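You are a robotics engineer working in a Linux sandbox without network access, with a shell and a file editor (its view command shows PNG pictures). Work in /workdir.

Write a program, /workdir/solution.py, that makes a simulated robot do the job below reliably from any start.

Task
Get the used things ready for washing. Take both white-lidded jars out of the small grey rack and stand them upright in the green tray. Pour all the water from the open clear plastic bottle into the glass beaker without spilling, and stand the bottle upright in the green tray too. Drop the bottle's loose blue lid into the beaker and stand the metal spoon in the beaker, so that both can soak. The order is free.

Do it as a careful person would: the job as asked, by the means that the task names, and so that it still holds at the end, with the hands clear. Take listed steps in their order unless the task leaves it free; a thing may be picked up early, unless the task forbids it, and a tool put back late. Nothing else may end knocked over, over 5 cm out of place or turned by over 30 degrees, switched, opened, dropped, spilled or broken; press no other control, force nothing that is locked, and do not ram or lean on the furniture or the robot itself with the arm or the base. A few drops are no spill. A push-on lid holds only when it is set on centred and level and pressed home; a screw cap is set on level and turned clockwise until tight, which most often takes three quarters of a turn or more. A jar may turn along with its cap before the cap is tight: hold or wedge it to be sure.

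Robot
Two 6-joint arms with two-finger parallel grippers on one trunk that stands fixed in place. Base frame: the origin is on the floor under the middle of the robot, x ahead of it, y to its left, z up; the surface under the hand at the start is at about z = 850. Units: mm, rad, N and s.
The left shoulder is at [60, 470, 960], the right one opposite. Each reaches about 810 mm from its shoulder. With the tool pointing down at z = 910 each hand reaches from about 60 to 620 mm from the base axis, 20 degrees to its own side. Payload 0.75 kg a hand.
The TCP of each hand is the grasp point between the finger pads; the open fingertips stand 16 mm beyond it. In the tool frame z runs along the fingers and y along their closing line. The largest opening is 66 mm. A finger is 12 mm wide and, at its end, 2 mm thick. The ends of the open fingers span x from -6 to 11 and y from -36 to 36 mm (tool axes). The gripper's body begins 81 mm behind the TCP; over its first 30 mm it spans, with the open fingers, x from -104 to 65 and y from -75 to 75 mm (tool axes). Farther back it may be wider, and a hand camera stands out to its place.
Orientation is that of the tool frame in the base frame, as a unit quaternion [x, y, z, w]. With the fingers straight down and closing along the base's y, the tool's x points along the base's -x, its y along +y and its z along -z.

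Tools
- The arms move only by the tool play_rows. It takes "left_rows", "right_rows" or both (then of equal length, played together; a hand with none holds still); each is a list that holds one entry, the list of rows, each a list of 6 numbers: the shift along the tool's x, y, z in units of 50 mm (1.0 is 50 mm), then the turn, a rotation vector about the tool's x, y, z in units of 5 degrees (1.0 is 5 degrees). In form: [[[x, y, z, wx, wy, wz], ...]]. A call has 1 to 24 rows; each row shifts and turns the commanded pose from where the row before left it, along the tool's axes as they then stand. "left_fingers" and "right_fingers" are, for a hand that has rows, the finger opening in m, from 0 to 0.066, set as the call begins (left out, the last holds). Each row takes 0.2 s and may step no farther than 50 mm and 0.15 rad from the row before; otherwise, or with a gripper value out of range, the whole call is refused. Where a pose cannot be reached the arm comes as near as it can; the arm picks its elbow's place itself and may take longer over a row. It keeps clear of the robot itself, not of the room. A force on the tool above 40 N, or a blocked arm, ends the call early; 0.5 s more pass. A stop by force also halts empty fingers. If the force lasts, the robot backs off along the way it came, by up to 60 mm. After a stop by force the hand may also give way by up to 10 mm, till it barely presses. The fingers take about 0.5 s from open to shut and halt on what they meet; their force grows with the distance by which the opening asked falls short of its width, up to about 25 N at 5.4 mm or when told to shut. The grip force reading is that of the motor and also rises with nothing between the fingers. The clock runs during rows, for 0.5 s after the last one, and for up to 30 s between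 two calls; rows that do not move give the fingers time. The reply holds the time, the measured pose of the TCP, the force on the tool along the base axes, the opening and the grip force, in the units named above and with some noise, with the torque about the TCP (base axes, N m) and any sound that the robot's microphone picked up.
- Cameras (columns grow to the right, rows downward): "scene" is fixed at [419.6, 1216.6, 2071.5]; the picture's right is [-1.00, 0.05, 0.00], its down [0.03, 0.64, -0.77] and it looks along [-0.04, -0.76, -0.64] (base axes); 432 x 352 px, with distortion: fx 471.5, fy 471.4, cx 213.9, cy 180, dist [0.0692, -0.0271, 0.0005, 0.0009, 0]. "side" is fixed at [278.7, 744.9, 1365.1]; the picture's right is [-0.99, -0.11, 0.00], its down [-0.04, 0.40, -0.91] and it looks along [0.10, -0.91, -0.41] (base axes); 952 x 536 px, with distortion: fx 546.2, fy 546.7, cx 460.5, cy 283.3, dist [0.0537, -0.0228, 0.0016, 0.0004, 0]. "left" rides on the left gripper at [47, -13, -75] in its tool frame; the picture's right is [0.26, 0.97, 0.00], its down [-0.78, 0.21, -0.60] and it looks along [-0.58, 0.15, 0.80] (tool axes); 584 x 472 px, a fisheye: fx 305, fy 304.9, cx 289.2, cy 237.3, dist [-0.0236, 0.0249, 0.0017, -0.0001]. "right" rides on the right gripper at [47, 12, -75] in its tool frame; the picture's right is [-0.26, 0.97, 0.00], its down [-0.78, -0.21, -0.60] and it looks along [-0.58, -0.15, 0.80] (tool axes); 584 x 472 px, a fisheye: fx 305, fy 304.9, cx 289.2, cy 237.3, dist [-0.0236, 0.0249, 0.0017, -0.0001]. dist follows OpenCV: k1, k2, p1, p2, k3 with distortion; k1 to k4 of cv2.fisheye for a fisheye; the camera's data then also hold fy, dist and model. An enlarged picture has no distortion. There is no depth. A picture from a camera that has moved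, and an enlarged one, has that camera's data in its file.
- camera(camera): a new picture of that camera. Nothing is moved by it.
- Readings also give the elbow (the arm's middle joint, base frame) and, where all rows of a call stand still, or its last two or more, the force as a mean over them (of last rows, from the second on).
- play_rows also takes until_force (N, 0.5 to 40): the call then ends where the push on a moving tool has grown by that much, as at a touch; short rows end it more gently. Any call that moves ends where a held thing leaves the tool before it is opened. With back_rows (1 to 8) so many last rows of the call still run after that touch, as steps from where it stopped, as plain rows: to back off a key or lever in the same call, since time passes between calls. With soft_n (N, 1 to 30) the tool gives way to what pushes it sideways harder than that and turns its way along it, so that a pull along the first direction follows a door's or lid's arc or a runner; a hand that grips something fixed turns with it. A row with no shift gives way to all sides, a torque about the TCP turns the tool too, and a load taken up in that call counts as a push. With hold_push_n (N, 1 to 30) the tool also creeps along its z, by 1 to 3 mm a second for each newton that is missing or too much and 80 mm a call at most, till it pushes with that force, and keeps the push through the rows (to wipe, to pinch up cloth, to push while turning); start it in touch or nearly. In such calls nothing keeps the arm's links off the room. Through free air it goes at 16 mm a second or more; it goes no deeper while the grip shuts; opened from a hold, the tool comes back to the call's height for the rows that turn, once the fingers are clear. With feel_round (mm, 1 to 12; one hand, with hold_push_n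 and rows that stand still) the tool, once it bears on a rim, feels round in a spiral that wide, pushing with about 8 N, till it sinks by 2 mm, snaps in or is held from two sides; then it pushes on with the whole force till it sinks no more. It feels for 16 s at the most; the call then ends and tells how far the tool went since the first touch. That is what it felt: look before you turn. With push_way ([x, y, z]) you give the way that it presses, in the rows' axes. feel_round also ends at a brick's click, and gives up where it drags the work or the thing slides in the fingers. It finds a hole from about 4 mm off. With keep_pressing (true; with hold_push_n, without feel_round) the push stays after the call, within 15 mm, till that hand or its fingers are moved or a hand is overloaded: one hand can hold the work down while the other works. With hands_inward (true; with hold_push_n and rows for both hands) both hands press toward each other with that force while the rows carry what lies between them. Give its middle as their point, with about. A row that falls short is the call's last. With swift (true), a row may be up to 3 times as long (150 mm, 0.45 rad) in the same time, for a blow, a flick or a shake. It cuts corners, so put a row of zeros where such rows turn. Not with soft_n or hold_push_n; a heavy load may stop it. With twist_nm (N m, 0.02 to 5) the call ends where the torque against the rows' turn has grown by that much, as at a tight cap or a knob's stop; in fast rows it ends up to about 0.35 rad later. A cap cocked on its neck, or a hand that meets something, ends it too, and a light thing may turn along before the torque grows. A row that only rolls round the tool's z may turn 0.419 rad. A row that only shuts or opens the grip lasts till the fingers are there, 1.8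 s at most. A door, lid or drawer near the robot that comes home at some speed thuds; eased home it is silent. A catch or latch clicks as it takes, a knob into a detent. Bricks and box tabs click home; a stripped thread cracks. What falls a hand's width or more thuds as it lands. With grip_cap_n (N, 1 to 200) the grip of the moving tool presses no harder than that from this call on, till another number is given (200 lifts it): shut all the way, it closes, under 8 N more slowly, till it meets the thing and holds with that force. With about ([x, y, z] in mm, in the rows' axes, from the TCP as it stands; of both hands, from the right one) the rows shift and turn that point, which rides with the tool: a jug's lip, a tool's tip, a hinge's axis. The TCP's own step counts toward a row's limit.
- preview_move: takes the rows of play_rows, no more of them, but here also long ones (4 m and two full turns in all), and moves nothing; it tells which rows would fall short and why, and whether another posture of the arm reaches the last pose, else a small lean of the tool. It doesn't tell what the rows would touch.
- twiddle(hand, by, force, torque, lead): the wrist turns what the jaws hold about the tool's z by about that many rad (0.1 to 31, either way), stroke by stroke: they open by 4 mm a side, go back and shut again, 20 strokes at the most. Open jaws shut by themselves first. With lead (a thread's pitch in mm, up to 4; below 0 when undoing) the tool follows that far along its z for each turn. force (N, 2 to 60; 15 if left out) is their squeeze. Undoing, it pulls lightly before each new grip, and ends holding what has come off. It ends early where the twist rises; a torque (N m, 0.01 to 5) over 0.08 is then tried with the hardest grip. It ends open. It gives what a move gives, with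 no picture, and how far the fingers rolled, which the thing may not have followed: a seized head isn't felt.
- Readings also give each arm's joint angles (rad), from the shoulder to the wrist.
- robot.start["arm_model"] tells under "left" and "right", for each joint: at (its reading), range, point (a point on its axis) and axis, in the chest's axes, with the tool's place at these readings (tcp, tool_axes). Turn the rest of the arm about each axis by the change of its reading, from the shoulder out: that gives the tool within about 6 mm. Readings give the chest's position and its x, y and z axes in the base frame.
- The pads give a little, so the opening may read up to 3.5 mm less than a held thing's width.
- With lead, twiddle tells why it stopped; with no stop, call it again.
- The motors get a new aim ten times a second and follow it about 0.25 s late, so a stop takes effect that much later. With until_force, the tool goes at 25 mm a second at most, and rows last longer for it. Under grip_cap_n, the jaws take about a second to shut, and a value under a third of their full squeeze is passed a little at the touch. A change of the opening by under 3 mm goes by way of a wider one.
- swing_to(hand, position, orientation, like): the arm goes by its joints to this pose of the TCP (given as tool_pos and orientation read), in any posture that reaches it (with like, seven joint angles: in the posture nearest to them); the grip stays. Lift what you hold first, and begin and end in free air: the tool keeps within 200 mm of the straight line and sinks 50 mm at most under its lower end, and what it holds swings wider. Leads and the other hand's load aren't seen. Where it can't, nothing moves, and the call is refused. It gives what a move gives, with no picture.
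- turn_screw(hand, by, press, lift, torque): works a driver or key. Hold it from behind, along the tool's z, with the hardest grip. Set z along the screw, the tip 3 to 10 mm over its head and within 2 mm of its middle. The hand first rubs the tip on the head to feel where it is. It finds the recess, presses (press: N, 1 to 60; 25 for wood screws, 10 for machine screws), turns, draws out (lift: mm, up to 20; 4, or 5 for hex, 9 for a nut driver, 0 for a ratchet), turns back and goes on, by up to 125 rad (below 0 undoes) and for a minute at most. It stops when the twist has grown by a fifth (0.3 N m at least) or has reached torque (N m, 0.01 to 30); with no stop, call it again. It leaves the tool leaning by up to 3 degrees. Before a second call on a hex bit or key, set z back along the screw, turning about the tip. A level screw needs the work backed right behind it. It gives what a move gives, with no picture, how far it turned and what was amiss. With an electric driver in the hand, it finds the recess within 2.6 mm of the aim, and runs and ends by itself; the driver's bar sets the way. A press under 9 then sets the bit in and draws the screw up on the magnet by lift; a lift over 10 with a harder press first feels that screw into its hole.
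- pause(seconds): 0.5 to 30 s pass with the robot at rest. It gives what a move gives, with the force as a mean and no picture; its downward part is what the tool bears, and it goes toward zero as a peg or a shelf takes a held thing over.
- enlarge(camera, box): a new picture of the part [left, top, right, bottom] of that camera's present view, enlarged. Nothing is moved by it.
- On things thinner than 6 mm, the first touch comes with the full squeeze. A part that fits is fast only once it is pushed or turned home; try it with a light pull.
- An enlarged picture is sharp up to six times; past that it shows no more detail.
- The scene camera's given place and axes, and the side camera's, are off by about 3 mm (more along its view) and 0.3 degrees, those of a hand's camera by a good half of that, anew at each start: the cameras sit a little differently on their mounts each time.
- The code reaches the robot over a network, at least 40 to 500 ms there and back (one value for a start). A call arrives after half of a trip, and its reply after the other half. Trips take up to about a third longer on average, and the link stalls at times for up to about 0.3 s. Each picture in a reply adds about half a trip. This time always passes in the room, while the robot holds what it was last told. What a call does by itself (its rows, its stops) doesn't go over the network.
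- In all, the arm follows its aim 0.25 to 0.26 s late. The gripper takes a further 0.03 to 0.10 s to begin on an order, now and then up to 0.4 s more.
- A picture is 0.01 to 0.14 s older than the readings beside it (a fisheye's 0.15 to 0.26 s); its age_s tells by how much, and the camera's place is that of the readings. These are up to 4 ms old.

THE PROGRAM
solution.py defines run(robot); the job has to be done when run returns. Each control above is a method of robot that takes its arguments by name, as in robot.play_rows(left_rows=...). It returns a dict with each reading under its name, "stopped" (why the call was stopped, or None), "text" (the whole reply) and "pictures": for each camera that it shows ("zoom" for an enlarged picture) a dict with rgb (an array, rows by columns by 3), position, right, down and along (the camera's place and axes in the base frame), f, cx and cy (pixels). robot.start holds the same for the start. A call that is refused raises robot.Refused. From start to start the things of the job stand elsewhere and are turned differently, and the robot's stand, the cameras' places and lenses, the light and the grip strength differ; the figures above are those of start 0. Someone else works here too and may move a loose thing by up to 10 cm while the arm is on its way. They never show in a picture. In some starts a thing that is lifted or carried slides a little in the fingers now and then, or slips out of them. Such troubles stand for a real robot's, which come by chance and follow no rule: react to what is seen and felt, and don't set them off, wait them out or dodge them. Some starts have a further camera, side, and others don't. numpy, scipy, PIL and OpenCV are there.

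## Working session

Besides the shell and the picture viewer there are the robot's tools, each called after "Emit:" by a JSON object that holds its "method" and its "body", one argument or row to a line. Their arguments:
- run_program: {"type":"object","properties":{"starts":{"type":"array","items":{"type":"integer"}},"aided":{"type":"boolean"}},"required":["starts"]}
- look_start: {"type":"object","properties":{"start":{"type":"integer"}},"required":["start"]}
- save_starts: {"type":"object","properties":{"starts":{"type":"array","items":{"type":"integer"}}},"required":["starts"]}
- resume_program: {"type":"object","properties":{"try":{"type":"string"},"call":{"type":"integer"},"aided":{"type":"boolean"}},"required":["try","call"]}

Start 0 reads:
t: 0.0
left_tool_pos: [252.5, 142.8, 1191.9]
left_orientation: [0.001, 1.0, 0.004, -0.003]
left_contact_force: [-0.8, 0.7, -1.3]
left_moment: [-0.09, 0.01, -0.01]
left_width: 65.9
left_finger_force: 0.1
left_joint angles: [1.038, 0.218, 0.0, 0.824, 0.002, 2.11, 1.037]
left_elbow: [121.9, 364.0, 1240.1]
right_tool_pos: [300.7, -470.0, 1158.2]
right_orientation: [0.002, 1.0, 0.0, -0.003]
right_contact_force: [0.6, -0.5, 0.6]
right_moment: [-0.01, 0.03, -0.01]
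right_width: 65.9
right_finger_force: 0.0
right_joint angles: [0.0, -0.335, 0.0, 1.583, 0.0, 1.901, 0.002]
right_elbow: [17.9, -469.9, 1263.0]
chest position: [0.1, 0.0, 960.1]
chest axes: [[1.0, 0.0, 0.0], [0.0, 1.0, 0.0], [0.0, 0.0, 1.0]]
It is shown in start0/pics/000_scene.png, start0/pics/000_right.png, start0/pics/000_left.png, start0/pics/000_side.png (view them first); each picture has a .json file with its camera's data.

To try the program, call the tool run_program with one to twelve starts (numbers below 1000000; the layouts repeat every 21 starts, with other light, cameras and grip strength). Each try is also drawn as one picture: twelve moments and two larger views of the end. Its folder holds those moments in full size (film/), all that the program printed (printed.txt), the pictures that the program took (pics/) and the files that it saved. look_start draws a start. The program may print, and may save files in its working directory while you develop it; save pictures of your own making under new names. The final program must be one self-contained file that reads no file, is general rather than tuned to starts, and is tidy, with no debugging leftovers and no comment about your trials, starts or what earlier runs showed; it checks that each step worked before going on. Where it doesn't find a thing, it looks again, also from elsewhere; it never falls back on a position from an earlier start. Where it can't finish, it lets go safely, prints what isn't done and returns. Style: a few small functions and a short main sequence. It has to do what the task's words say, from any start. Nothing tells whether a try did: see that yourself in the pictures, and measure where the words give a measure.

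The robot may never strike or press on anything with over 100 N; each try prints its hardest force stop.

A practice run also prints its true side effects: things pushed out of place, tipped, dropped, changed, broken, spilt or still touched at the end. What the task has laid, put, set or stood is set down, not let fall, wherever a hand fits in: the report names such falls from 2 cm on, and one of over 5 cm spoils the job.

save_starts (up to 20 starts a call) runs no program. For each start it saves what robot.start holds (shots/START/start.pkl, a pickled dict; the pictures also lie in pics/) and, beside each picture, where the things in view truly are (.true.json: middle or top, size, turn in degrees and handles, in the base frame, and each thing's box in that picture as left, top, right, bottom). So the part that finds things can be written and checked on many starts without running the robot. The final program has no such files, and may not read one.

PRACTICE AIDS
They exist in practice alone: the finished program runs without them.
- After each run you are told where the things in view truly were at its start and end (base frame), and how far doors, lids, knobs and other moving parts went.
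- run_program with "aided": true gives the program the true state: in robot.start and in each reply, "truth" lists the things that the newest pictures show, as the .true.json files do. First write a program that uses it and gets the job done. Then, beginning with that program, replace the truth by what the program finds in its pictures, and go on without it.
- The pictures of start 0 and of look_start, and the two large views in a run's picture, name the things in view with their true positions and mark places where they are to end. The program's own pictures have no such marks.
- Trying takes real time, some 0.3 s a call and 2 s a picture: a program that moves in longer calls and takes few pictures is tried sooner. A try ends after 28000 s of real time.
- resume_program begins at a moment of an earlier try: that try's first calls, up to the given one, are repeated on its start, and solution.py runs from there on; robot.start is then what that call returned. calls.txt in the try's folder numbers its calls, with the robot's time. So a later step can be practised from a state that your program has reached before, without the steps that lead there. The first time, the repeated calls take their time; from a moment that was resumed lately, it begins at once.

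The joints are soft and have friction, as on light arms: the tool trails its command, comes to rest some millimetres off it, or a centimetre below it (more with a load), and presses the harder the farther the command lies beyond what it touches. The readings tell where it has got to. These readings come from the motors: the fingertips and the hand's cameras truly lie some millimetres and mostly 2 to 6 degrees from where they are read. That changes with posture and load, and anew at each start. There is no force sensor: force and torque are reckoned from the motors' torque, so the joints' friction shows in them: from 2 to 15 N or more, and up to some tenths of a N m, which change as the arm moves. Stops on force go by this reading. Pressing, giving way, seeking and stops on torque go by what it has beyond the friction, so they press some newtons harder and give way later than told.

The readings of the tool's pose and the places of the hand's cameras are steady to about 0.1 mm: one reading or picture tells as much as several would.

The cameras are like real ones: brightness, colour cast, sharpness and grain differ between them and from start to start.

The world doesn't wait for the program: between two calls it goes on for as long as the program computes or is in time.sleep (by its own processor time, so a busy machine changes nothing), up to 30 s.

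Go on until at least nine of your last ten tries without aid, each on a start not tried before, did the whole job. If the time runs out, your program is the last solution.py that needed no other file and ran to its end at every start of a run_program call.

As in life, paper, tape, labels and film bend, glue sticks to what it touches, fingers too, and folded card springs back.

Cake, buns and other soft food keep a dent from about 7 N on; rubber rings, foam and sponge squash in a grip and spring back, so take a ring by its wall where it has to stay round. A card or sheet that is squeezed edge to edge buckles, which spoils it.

```bash
cd /workdir; ls -laR . | head -60; cat start0/pics/*.json; nproc; free -g; python3 -c "import cv2, scipy, numpy, sys; print(cv2.__version__, scipy.__version__, numpy.__version__, sys.version)"; pip list 2>/dev/null
```

```text
.:
total 16
drwxr-xr-x  4 agent agent 4096 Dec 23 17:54 .
drwxr-xr-x 22 root  root  4096 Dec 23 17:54 ..
drwxr-xr-x  2 agent agent 4096 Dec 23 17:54 pics
drwxr-xr-x  3 agent agent 4096 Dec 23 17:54 start0

./pics:
total 8
drwxr-xr-x 2 agent agent 4096 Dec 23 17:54 .
drwxr-xr-x 4 agent agent 4096 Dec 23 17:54 ..

./start0:
total 12
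drwxr-xr-x 3 agent agent 4096 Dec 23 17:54 .
drwxr-xr-x 4 agent agent 4096 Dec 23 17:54 ..
drwxr-xr-x 2 agent agent 4096 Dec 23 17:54 pics

./start0/pics:
total 1748
drwxr-xr-x 2 agent agent   4096 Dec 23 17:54 .
drwxr-xr-x 3 agent agent   4096 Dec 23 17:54 ..
-rw-r--r-- 1 agent agent    271 Jan  1  1970 000_left.json
-rw-r--r-- 1 agent agent 396144 Jan  1  1970 000_left.png
-rw-r--r-- 1 agent agent    273 Jan  1  1970 000_right.json
-rw-r--r-- 1 agent agent 385131 Jan  1  1970 000_right.png
-rw-r--r-- 1 agent agent    275 Jan  1  1970 000_scene.json
-rw-r--r-- 1 agent agent 245528 Jan  1  1970 000_scene.png
-rw-r--r-- 1 agent agent    273 Jan  1  1970 000_side.json
-rw-r--r-- 1 agent agent 729359 Jan  1  1970 000_side.png
{"position": [205.8, 129.8, 1267.6], "right": [-0.254, 0.9672, 0.0105], "down": [0.7803, 0.1985, 0.593], "along": [0.5715, 0.1588, -0.8051], "f": 305.0, "cx": 289.2, "cy": 237.3, "fy": 304.9, "dist": [-0.0236, 0.0249, 0.0017, -0.0001], "model": "fisheye", "age_s": 0.198}{"position": [254.8, -457.3, 1233.5], "right": [0.2588, 0.966, -0.0003], "down": [0.7796, -0.2087, 0.5905], "along": [0.5704, -0.153, -0.807], "f": 305.0, "cx": 289.2, "cy": 237.3, "fy": 304.9, "dist": [-0.0236, 0.0249, 0.0017, -0.0001], "model": "fisheye", "age_s": 0.211}{"position": [419.6, 1216.6, 2071.5], "right": [-0.9986, 0.0532, 0.0], "down": [0.0342, 0.6425, -0.7656], "along": [-0.0407, -0.7645, -0.6434], "f": 471.5, "cx": 213.9, "cy": 180.0, "fy": 471.4, "dist": [0.0692, -0.0271, 0.0005, 0.0009, 0], "model": "radial", "age_s": 0.095}{"position": [278.7, 744.9, 1365.1], "right": [-0.994, -0.1095, 0.0], "down": [-0.0445, 0.404, -0.9137], "along": [0.1001, -0.9082, -0.4065], "f": 546.2, "cx": 460.5, "cy": 283.3, "fy": 546.7, "dist": [0.0537, -0.0228, 0.0016, 0.0004, 0], "model": "radial",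 "age_s": 0.093}2
               total        used        free      shared  buff/cache   available
Mem:               3           0           3           0           0           3
Swap:              0           0           0
4.12.0 1.16.1 2.3.5 3.13.15 (main, Aug  5 2026, 12:25:43) [GCC 15.3.0]
```

View /workdir/start0/pics/000_scene.png

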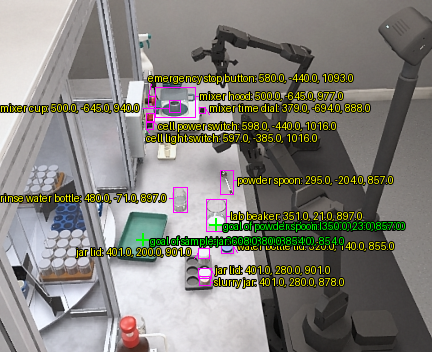

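View /workdir/start0/pics/000_right.png

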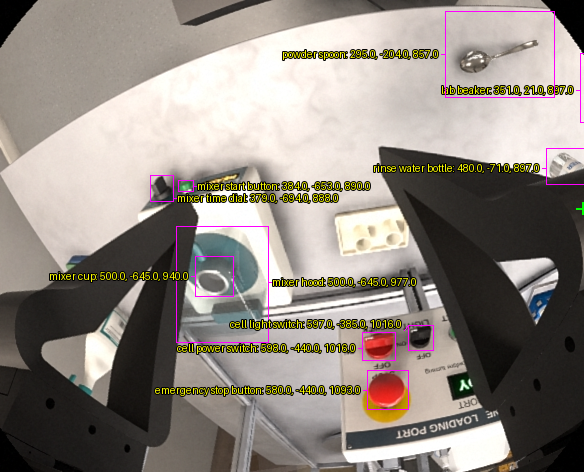

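View /workdir/start0/pics/000_left.png

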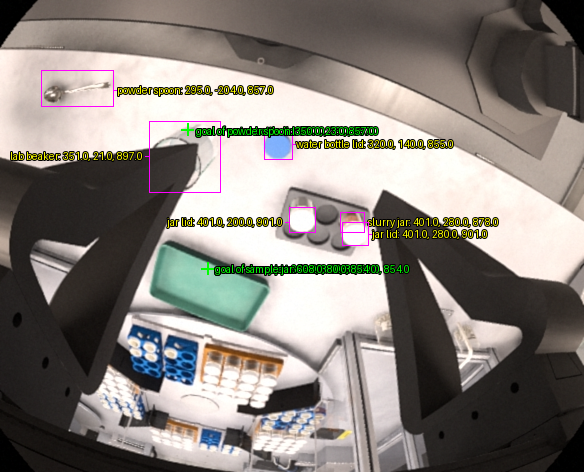

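View /workdir/start0/pics/000_side.png

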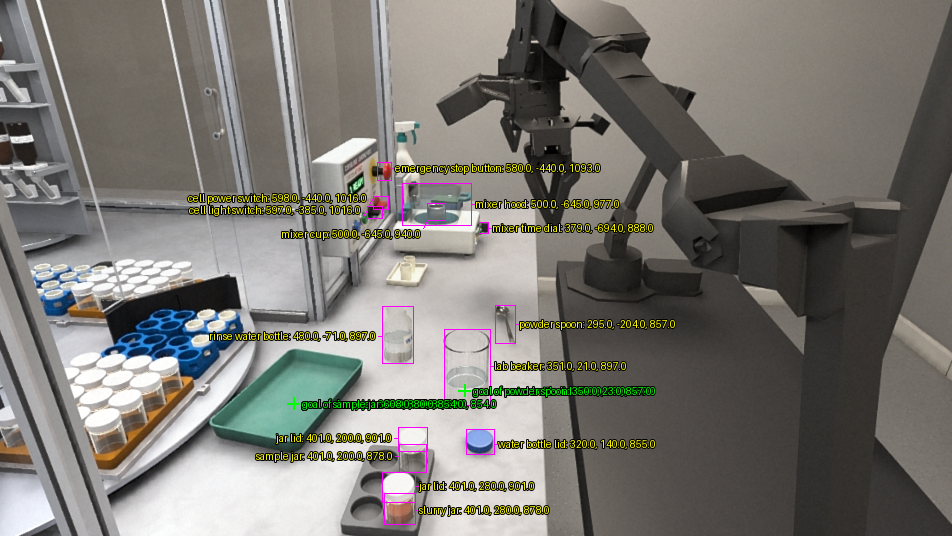

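Emit:
{"method": "save_starts", "body": {
  "starts": [0,1,2,3,4,5,6,7,8,9,10,11,12,13,14,15,16,17,18,19]
}}

```text
shots/0: start.pkl, pics/000_scene.true.json, pics/000_right.true.json, pics/000_left.true.json, pics/000_side.true.json
shots/1: start.pkl, pics/000_scene.true.json, pics/000_right.true.json, pics/000_left.true.json, pics/000_side.true.json
shots/2: start.pkl, pics/000_scene.true.json, pics/000_right.true.json, pics/000_left.true.json, pics/000_side.true.json
shots/3: start.pkl, pics/000_scene.true.json, pics/000_right.true.json, pics/000_left.true.json, pics/000_side.true.json
shots/4: start.pkl, pics/000_scene.true.json, pics/000_right.true.json, pics/000_left.true.json, pics/000_side.true.json
shots/5: start.pkl, pics/000_scene.true.json, pics/000_right.true.json, pics/000_left.true.json, pics/000_side.true.json
shots/6: start.pkl, pics/000_scene.true.json, pics/000_right.true.json, pics/000_left.true.json, pics/000_side.true.json
shots/7: start.pkl, pics/000_scene.true.json, pics/000_right.true.json, pics/000_left.true.json, pics/000_side.true.json
shots/8: start.pkl, pics/000_scene.true.json, pics/000_right.true.json, pics/000_left.true.json, pics/000_side.true.json
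shots/9: start.pkl, pics/000_scene.true.json, pics/000_right.true.json, pics/000_left.true.json, pics/000_side.true.json
shots/10: start.pkl, pics/000_scene.true.json, pics/000_right.true.json, pics/000_left.true.json, pics/000_side.true.json
shots/11: start.pkl, pics/000_scene.true.json, pics/000_right.true.json, pics/000_left.true.json, pics/000_side.true.json
shots/12: start.pkl, pics/000_scene.true.json, pics/000_right.true.json, pics/000_left.true.json, pics/000_side.true.json
shots/13: start.pkl, pics/000_scene.true.json, pics/000_right.true.json, pics/000_left.true.json, pics/000_side.true.json
shots/14: start.pkl, pics/000_scene.true.json, pics/000_right.true.json, pics/000_left.true.json, pics/000_side.true.json
shots/15: start.pkl, pics/000_scene.true.json, pics/000_right.true.json, pics/000_left.true.json, pics/000_side.true.json
shots/16: start.pkl, pics/000_scene.true.json, pics/000_right.true.json, pics/000_left.true.json, pics/000_side.true.json
shots/17: start.pkl, pics/000_scene.true.json, pics/000_right.true.json, pics/000_left.true.json, pics/000_side.true.json
shots/18: start.pkl, pics/000_scene.true.json, pics/000_right.true.json, pics/000_left.true.json, pics/000_side.true.json
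shots/19: start.pkl, pics/000_scene.true.json, pics/000_right.true.json, pics/000_left.true.json, pics/000_side.true.json
```

```bash
cd /workdir; ls -la shots/0 shots/0/pics; cat shots/0/pics/000_side.true.json; echo; cat shots/0/pics/000_scene.true.json; echo; python3 -c "
import pickle, numpy as np
s=pickle.load(open('shots/0/start.pkl','rb'))
for k,v in s.items():
    if k=='pictures':
        for c,p in v.items():
            print(c,{kk:(vv if kk!='rgb' else vv.shape) for kk,vv in p.items()})
    else: print(k,':',v)
"
```

```text
shots/0:
total 3576
drwxr-xr-x  3 agent agent    4096 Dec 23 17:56 .
drwxr-xr-x 22 agent agent    4096 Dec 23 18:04 ..
drwxr-xr-x  2 agent agent    4096 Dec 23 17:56 pics
-rw-r--r--  1 agent agent 3646368 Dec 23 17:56 start.pkl

shots/0/pics:
total 1720
drwxr-xr-x 2 agent agent   4096 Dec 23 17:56 .
drwxr-xr-x 3 agent agent   4096 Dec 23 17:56 ..
-rw-r--r-- 1 agent agent    271 Jan  1  1970 000_left.json
-rw-r--r-- 1 agent agent 391813 Jan  1  1970 000_left.png
-rw-r--r-- 1 agent agent   2866 Jan  1  1970 000_left.true.json
-rw-r--r-- 1 agent agent    273 Jan  1  1970 000_right.json
-rw-r--r-- 1 agent agent 376675 Jan  1  1970 000_right.png
-rw-r--r-- 1 agent agent   2981 Jan  1  1970 000_right.true.json
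-rw-r--r-- 1 agent agent    275 Jan  1  1970 000_scene.json
-rw-r--r-- 1 agent agent 223994 Jan  1  1970 000_scene.png
-rw-r--r-- 1 agent agent   3069 Jan  1  1970 000_scene.true.json
-rw-r--r-- 1 agent agent    273 Jan  1  1970 000_side.json
-rw-r--r-- 1 agent agent 722034 Jan  1  1970 000_side.png
-rw-r--r-- 1 agent agent   3100 Jan  1  1970 000_side.true.json
{"time_s": 0.0, "things": [{"name": "rinse water bottle", "centre": [480.0, -71.0, 897.0], "size": [51.0, 51.0, 94.0], "yaw": -87.0, "tilt": 0, "foot_top_z": [850.0, 944.0], "box": [382, 306, 413, 363]}, {"name": "lab beaker", "centre": [351.0, 21.0, 897.0], "size": [75.0, 71.0, 95.0], "yaw": 116.0, "tilt": 0, "foot_top_z": [850.0, 945.0], "box": [444, 329, 490, 405]}, {"name": "jar tray", "top": [608.0, 80.0, 854.0], "size": [196.0, 126.0], "yaw": -100.0}, {"name": "slurry jar", "centre": [401.0, 280.0, 878.0], "size": [33.0, 33.0, 48.0], "yaw": -90.0, "tilt": 0, "foot_top_z": [854.0, 902.0], "box": [384, 493, 415, 524]}, {"name": "sample jar", "centre": [401.0, 200.0, 878.0], "size": [33.0, 33.0, 48.0], "yaw": -50.0, "tilt": 0, "foot_top_z": [854.0, 902.0], "box": [399, 444, 426, 472]}, {"name": "water bottle lid", "centre": [320.0, 140.0, 855.0], "size": [38.0, 38.0, 11.0], "yaw": -90.0, "tilt": 0, "foot_top_z": [850.0, 861.0], "box": [466, 429, 494, 454]}, {"name": "powder spoon", "centre": [295.0, -204.0, 857.0], "size": [140.0, 29.0, 14.0], "yaw": -78.0, "tilt": 0, "foot_top_z": [850.0, 864.0], "handles": [[291.0, -185.0, 857.0]], "box": [495, 305, 515, 343]}, {"name": "emergency stop button", "centre": [580.0, -440.0, 1093.0], "handles": [[574.0, -440.0, 1093.0]], "moves": "slides", "axis": [1.0, 0.0, 0.0], "now": 0.0, "shut_open": [0.0, 8.0], "box": [377, 162, 391, 180]}, {"name": "mixer hood", "centre":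 [500.0, -645.0, 977.0], "handles": [[411.0, -645.0, 985.0]], "moves": "turns", "axis": [0.0, 1.0, 0.0], "pivot": [582.0, -645.0, 955.0], "now": -0.0, "shut_open": [0.0, 80.0], "box": [402, 183, 471, 225]}, {"name": "cell power switch", "centre": [598.0, -440.0, 1016.0], "handles": [[590.0, -440.0, 1016.0]], "moves": "turns", "axis": [1.0, 0.0, 0.0], "pivot": [608.0, -440.0, 1016.0], "now": 90.0, "shut_open": [0.0, 90.0], "box": [373, 196, 388, 209]}, {"name": "jar lid", "centre": [401.0, 200.0, 901.0], "size": [37.0, 36.0, 8.0], "yaw": -50.0, "tilt": 0, "foot_top_z": [897.0, 906.0], "box": [398, 427, 427, 451]}, {"name": "mixer start button", "centre": [384.0, -653.0, 890.0], "handles": [[379.0, -653.0, 890.0]], "moves": "slides", "axis": [1.0, 0.0, 0.0], "now": -0.0, "shut_open": [0.0, 4.0]}, {"name": "cell light switch", "centre": [597.0, -385.0, 1016.0], "handles": [[590.0, -385.0, 1016.0]], "moves": "turns", "axis": [1.0, 0.0, 0.0], "pivot": [608.0, -385.0, 1016.0], "now": 90.0, "shut_open": [0.0, 90.0], "box": [367, 206, 382, 218]}, {"name": "mixer cup", "centre": [500.0, -645.0, 940.0], "moves": "turns", "axis": [0.0, 0.0, 1.0], "pivot": [500.0, -645.0, 928.0], "now": -0.0, "shut_open": [0.0, 360.0], "box": [427, 203, 445, 220]}, {"name": "jar lid", "centre": [401.0, 280.0, 901.0], "size": [37.0, 36.0, 8.0], "yaw": -90.0, "tilt": 0, "foot_top_z": [897.0, 906.0], "box": [382, 472, 415, 502]}, {"name": "mixer time dial", "centre": [379.0, -694.0, 888.0], "handles": [[372.0, -694.0, 888.0]], "moves": "turns", "axis": [1.0, 0.0, 0.0], "pivot": [390.0, -694.0, 888.0], "now": 0.0, "shut_open": [0.0, 90.0], "box": [479, 222, 488, 233]}]}
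{"time_s": 0.0, "things": [{"name": "rinse water bottle", "centre": [480.0, -71.0, 897.0], "size": [51.0, 51.0, 94.0], "yaw": -87.0, "tilt": 0, "foot_top_z": [850.0, 944.0], "box": [173, 187, 187, 212]}, {"name": "lab beaker", "centre": [351.0, 21.0, 897.0], "size": [75.0, 71.0, 95.0], "yaw": 116.0, "tilt": 0, "foot_top_z": [850.0, 945.0], "box": [206, 199, 226, 231]}, {"name": "jar tray", "top": [608.0, 80.0, 854.0], "size": [196.0, 126.0], "yaw": -100.0}, {"name": "slurry jar", "centre": [401.0, 280.0, 878.0], "size": [33.0, 33.0, 48.0], "yaw": -90.0, "tilt": 0, "foot_top_z": [854.0, 902.0], "box": [199, 276, 210, 285]}, {"name": "sample jar", "centre": [401.0, 200.0, 878.0], "size": [33.0, 33.0, 48.0], "yaw": -50.0, "tilt": 0, "foot_top_z": [854.0, 902.0]}, {"name": "water bottle lid", "centre": [320.0, 140.0, 855.0], "size": [38.0, 38.0, 11.0], "yaw": -90.0, "tilt": 0, "foot_top_z": [850.0, 861.0], "box": [221, 243, 233, 253]}, {"name": "powder spoon", "centre": [295.0, -204.0, 857.0], "size": [140.0, 29.0, 14.0], "yaw": -78.0, "tilt": 0, "foot_top_z": [850.0, 864.0], "handles": [[291.0, -185.0, 857.0]], "box": [220, 170, 233, 194]}, {"name": "emergency stop button", "centre": [580.0, -440.0, 1093.0], "handles": [[574.0, -440.0, 1093.0]], "moves": "slides", "axis": [1.0, 0.0, 0.0], "now": 0.0, "shut_open": [0.0, 8.0], "box": [148, 96, 155, 106]}, {"name": "mixer hood", "centre": [500.0, -645.0, 977.0], "handles": [[411.0, -645.0, 985.0]], "moves": "turns", "axis": [0.0, 1.0, 0.0], "pivot": [582.0, -645.0, 955.0], "now": -0.0, "shut_open": [0.0, 80.0], "box": [155, 87, 195, 117]}, {"name": "cell power switch", "centre": [598.0, -440.0, 1016.0], "handles": [[590.0, -440.0, 1016.0]], "moves": "turns", "axis": [1.0, 0.0, 0.0], "pivot": [608.0, -440.0, 1016.0], "now": 90.0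, "shut_open": [0.0, 90.0], "box": [146, 113, 154, 122]}, {"name": "jar lid", "centre": [401.0, 200.0, 901.0], "size": [37.0, 36.0, 8.0], "yaw": -50.0, "tilt": 0, "foot_top_z": [897.0, 906.0], "box": [198, 248, 209, 258]}, {"name": "mixer start button", "centre": [384.0, -653.0, 890.0], "handles": [[379.0, -653.0, 890.0]], "moves": "slides", "axis": [1.0, 0.0, 0.0], "now": -0.0, "shut_open": [0.0, 4.0]}, {"name": "cell light switch", "centre": [597.0, -385.0, 1016.0], "handles": [[590.0, -385.0, 1016.0]], "moves": "turns", "axis": [1.0, 0.0, 0.0], "pivot": [608.0, -385.0, 1016.0], "now": 90.0, "shut_open": [0.0, 90.0], "box": [146, 121, 153, 129]}, {"name": "mixer cup", "centre": [500.0, -645.0, 940.0], "moves": "turns", "axis": [0.0, 0.0, 1.0], "pivot": [500.0, -645.0, 928.0], "now": -0.0, "shut_open": [0.0, 360.0], "box": [169, 100, 180, 112]}, {"name": "jar lid", "centre": [401.0, 280.0, 901.0], "size": [37.0, 36.0, 8.0], "yaw": -90.0, "tilt": 0, "foot_top_z": [897.0, 906.0], "box": [198, 268, 211, 278]}, {"name": "mixer time dial", "centre": [379.0, -694.0, 888.0], "handles": [[372.0, -694.0, 888.0]], "moves": "turns", "axis": [1.0, 0.0, 0.0], "pivot": [390.0, -694.0, 888.0], "now": 0.0, "shut_open": [0.0, 90.0], "box": [199, 107, 205, 113]}]}
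stopped : None
text : t: 0.0
left_tool_pos: [252.5, 142.8, 1191.9]
left_orientation: [0.001, 1.0, 0.004, -0.003]
left_contact_force: [-0.8, 0.7, -1.3]
left_moment: [-0.09, 0.01, -0.01]
left_width: 65.9
left_finger_force: 0.1
left_joint angles: [1.038, 0.218, 0.0, 0.824, 0.002, 2.11, 1.037]
left_elbow: [121.9, 364.0, 1240.1]
right_tool_pos: [300.7, -470.0, 1158.2]
right_orientation: [0.002, 1.0, 0.0, -0.003]
right_contact_force: [0.6, -0.5, 0.6]
right_moment: [-0.01, 0.03, -0.01]
right_width: 65.9
right_finger_force: 0.0
right_joint angles: [0.0, -0.335, 0.0, 1.583, 0.0, 1.901, 0.002]
right_elbow: [17.9, -469.9, 1263.0]
chest position: [0.1, 0.0, 960.1]
chest axes: [[1.0, 0.0, 0.0], [0.0, 1.0, 0.0], [0.0, 0.0, 1.0]]
t : 0.0
left_tool_pos : [252.5, 142.8, 1191.9]
left_orientation : [0.001, 1.0, 0.004, -0.003]
left_contact_force : [-0.8, 0.7, -1.3]
left_moment : [-0.09, 0.01, -0.01]
left_width : 65.9
left_finger_force : 0.1
left_joint angles : [1.038, 0.218, 0.0, 0.824, 0.002, 2.11, 1.037]
left_elbow : [121.9, 364.0, 1240.1]
right_tool_pos : [300.7, -470.0, 1158.2]
right_orientation : [0.002, 1.0, 0.0, -0.003]
right_contact_force : [0.6, -0.5, 0.6]
right_moment : [-0.01, 0.03, -0.01]
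right_width : 65.9
right_finger_force : 0.0
right_joint angles : [0.0, -0.335, 0.0, 1.583, 0.0, 1.901, 0.002]
right_elbow : [17.9, -469.9, 1263.0]
chest position : [0.1, 0.0, 960.1]
chest axes : [[1.0, 0.0, 0.0], [0.0, 1.0, 0.0], [0.0, 0.0, 1.0]]
scene {'position': array([ 419.6, 1216.6, 2071.5]), 'right': array([-0.9986,  0.0532,  0.    ]), 'down': array([ 0.0342,  0.6425, -0.7656]), 'along': array([-0.0407, -0.7645, -0.6434]), 'f': 471.5, 'cx': 213.9, 'cy': 180.0, 'fy': 471.4, 'dist': array([ 0.0692, -0.0271,  0.0005,  0.0009,  0.    ]), 'model': 'radial', 'age_s': 0.095, 'rgb': (352, 432, 3)}
right {'position': array([ 254.8, -457.3, 1233.5]), 'right': array([ 2.588e-01,  9.660e-01, -3.000e-04]), 'down': array([ 0.7796, -0.2087,  0.5905]), 'along': array([ 0.5704, -0.153 , -0.807 ]), 'f': 305.0, 'cx': 289.2, 'cy': 237.3, 'fy': 304.9, 'dist': array([-0.0236,  0.0249,  0.0017, -0.0001]), 'model': 'fisheye', 'age_s': 0.211, 'rgb': (472, 584, 3)}
left {'position': array([ 205.8,  129.8, 1267.6]), 'right': array([-0.254 ,  0.9672,  0.0105]), 'down': array([0.7803, 0.1985, 0.593 ]), 'along': array([ 0.5715,  0.1588, -0.8051]), 'f': 305.0, 'cx': 289.2, 'cy': 237.3, 'fy': 304.9, 'dist': array([-0.0236,  0.0249,  0.0017, -0.0001]), 'model': 'fisheye', 'age_s': 0.198, 'rgb': (472, 584, 3)}
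side {'position': array([ 278.7,  744.9, 1365.1]), 'right': array([-0.994 , -0.1095,  0.    ]), 'down': array([-0.0445,  0.404 , -0.9137]), 'along': array([ 0.1001, -0.9082, -0.4065]), 'f': 546.2, 'cx': 460.5, 'cy': 283.3, 'fy': 546.7, 'dist': array([ 0.0537, -0.0228,  0.0016,  0.0004,  0.    ]), 'model': 'radial', 'age_s': 0.093, 'rgb': (536, 952, 3)}
arm_model : {'left': {'at': [1.03847, 0.21747, 0.0, 0.82362, 0.00192, 2.11098, 1.0369], 'range': [[-3.05433, 3.05433], [-1.81514, 1.22173], [0.0, 0.0], [0.03491, 3.10669], [-3.05433, 3.05433], [-1.8326, 2.19911], [-3.05433, 3.05433]], 'point': [[60.0, 470.0, -48.0], [60.0, 470.0, 0.0], [60.0, 470.0, 0.0], [122.4, 364.1, 280.1], [210.0, 215.4, 381.1], [253.8, 141.0, 431.7], [253.1, 141.9, 326.9]], 'axis': [[0.0, 0.0, -1.0], [0.8616, 0.5075, 0.0], [0.0, 0.0, 0.0], [0.8616, 0.5075, 0.0], [-0.438, 0.7436, -0.5052], [0.8621, 0.5067, -0.0017], [0.0068, -0.0081, 0.9999]], 'slides': [False, False, False, False, False, False, False], 'tcp': [252.5, 142.7, 231.9], 'tool_axes': [[-1.0, 0.0017, 0.006], [0.0018, 1.0, 0.0081], [-0.006, 0.0081, -0.9999]]}, 'right': {'at': [-0.00052, -0.33493, 0.0, 1.58301, 0.00087, 1.90101, 0.00157], 'range': [[-3.05433, 3.05433], [-1.81514, 1.22173], [0.0, 0.0], [0.03491, 3.10669], [-3.05433, 3.05433], [-1.8326, 2.19911], [-3.05433, 3.05433]], 'point': [[60.0, -470.0, -48.1], [60.0, -470.0, 0.0], [60.0, -470.0, 0.0], [17.6, -470.0, 302.9], [207.3, -470.1, 366.3], [302.1, -470.1, 398.1], [301.4, -470.0, 293.3]], 'axis': [[0.0, 0.0, 1.0], [0.0005, 1.0, 0.0], [0.0, 0.0, 0.0], [0.0005, 1.0, 0.0], [0.9484, -0.0005, 0.3172], [0.0002, 1.0, 0.0008], [-0.0074, 0.0008, -1.0]], 'slides': [False, False, False, False, False, False, False], 'tcp': [300.7, -470.0, 198.3], 'tool_axes': [[-1.0, 0.0027, 0.0066], [0.0027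, 1.0, 0.0008], [-0.0066, 0.0008, -1.0]]}}
```

Emit:
{"method": "save_starts", "body": {
  "starts": [20,21,22,23,24,25,26,27,28,29,30,31,32,33,34,35,36,37,38,39]
}}

```text
shots/20: start.pkl, pics/000_scene.true.json, pics/000_right.true.json, pics/000_left.true.json, pics/000_side.true.json
shots/21: start.pkl, pics/000_scene.true.json, pics/000_right.true.json, pics/000_left.true.json, pics/000_side.true.json
shots/22: start.pkl, pics/000_scene.true.json, pics/000_right.true.json, pics/000_left.true.json, pics/000_side.true.json
shots/23: start.pkl, pics/000_scene.true.json, pics/000_right.true.json, pics/000_left.true.json, pics/000_side.true.json
shots/24: start.pkl, pics/000_scene.true.json, pics/000_right.true.json, pics/000_left.true.json, pics/000_side.true.json
shots/25: start.pkl, pics/000_scene.true.json, pics/000_right.true.json, pics/000_left.true.json, pics/000_side.true.json
shots/26: start.pkl, pics/000_scene.true.json, pics/000_right.true.json, pics/000_left.true.json, pics/000_side.true.json
shots/27: start.pkl, pics/000_scene.true.json, pics/000_right.true.json, pics/000_left.true.json, pics/000_side.true.json
shots/28: start.pkl, pics/000_scene.true.json, pics/000_right.true.json, pics/000_left.true.json, pics/000_side.true.json
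shots/29: start.pkl, pics/000_scene.true.json, pics/000_right.true.json, pics/000_left.true.json, pics/000_side.true.json
shots/30: start.pkl, pics/000_scene.true.json, pics/000_right.true.json, pics/000_left.true.json, pics/000_side.true.json
shots/31: start.pkl, pics/000_scene.true.json, pics/000_right.true.json, pics/000_left.true.json, pics/000_side.true.json
shots/32: start.pkl, pics/000_scene.true.json, pics/000_right.true.json, pics/000_left.true.json, pics/000_side.true.json
shots/33: start.pkl, pics/000_scene.true.json, pics/000_right.true.json, pics/000_left.true.json, pics/000_side.true.json
shots/34: start.pkl, pics/000_scene.true.json, pics/000_right.true.json, pics/000_left.true.json, pics/000_side.true.json
shots/35: start.pkl, pics/000_scene.true.json, pics/000_right.true.json, pics/000_left.true.json, pics/000_side.true.json
shots/36: start.pkl, pics/000_scene.true.json, pics/000_right.true.json, pics/000_left.true.json, pics/000_side.true.json
shots/37: start.pkl, pics/000_scene.true.json, pics/000_right.true.json, pics/000_left.true.json, pics/000_side.true.json
shots/38: start.pkl, pics/000_scene.true.json, pics/000_right.true.json, pics/000_left.true.json, pics/000_side.true.json
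shots/39: start.pkl, pics/000_scene.true.json, pics/000_right.true.json, pics/000_left.true.json, pics/000_side.true.json
```

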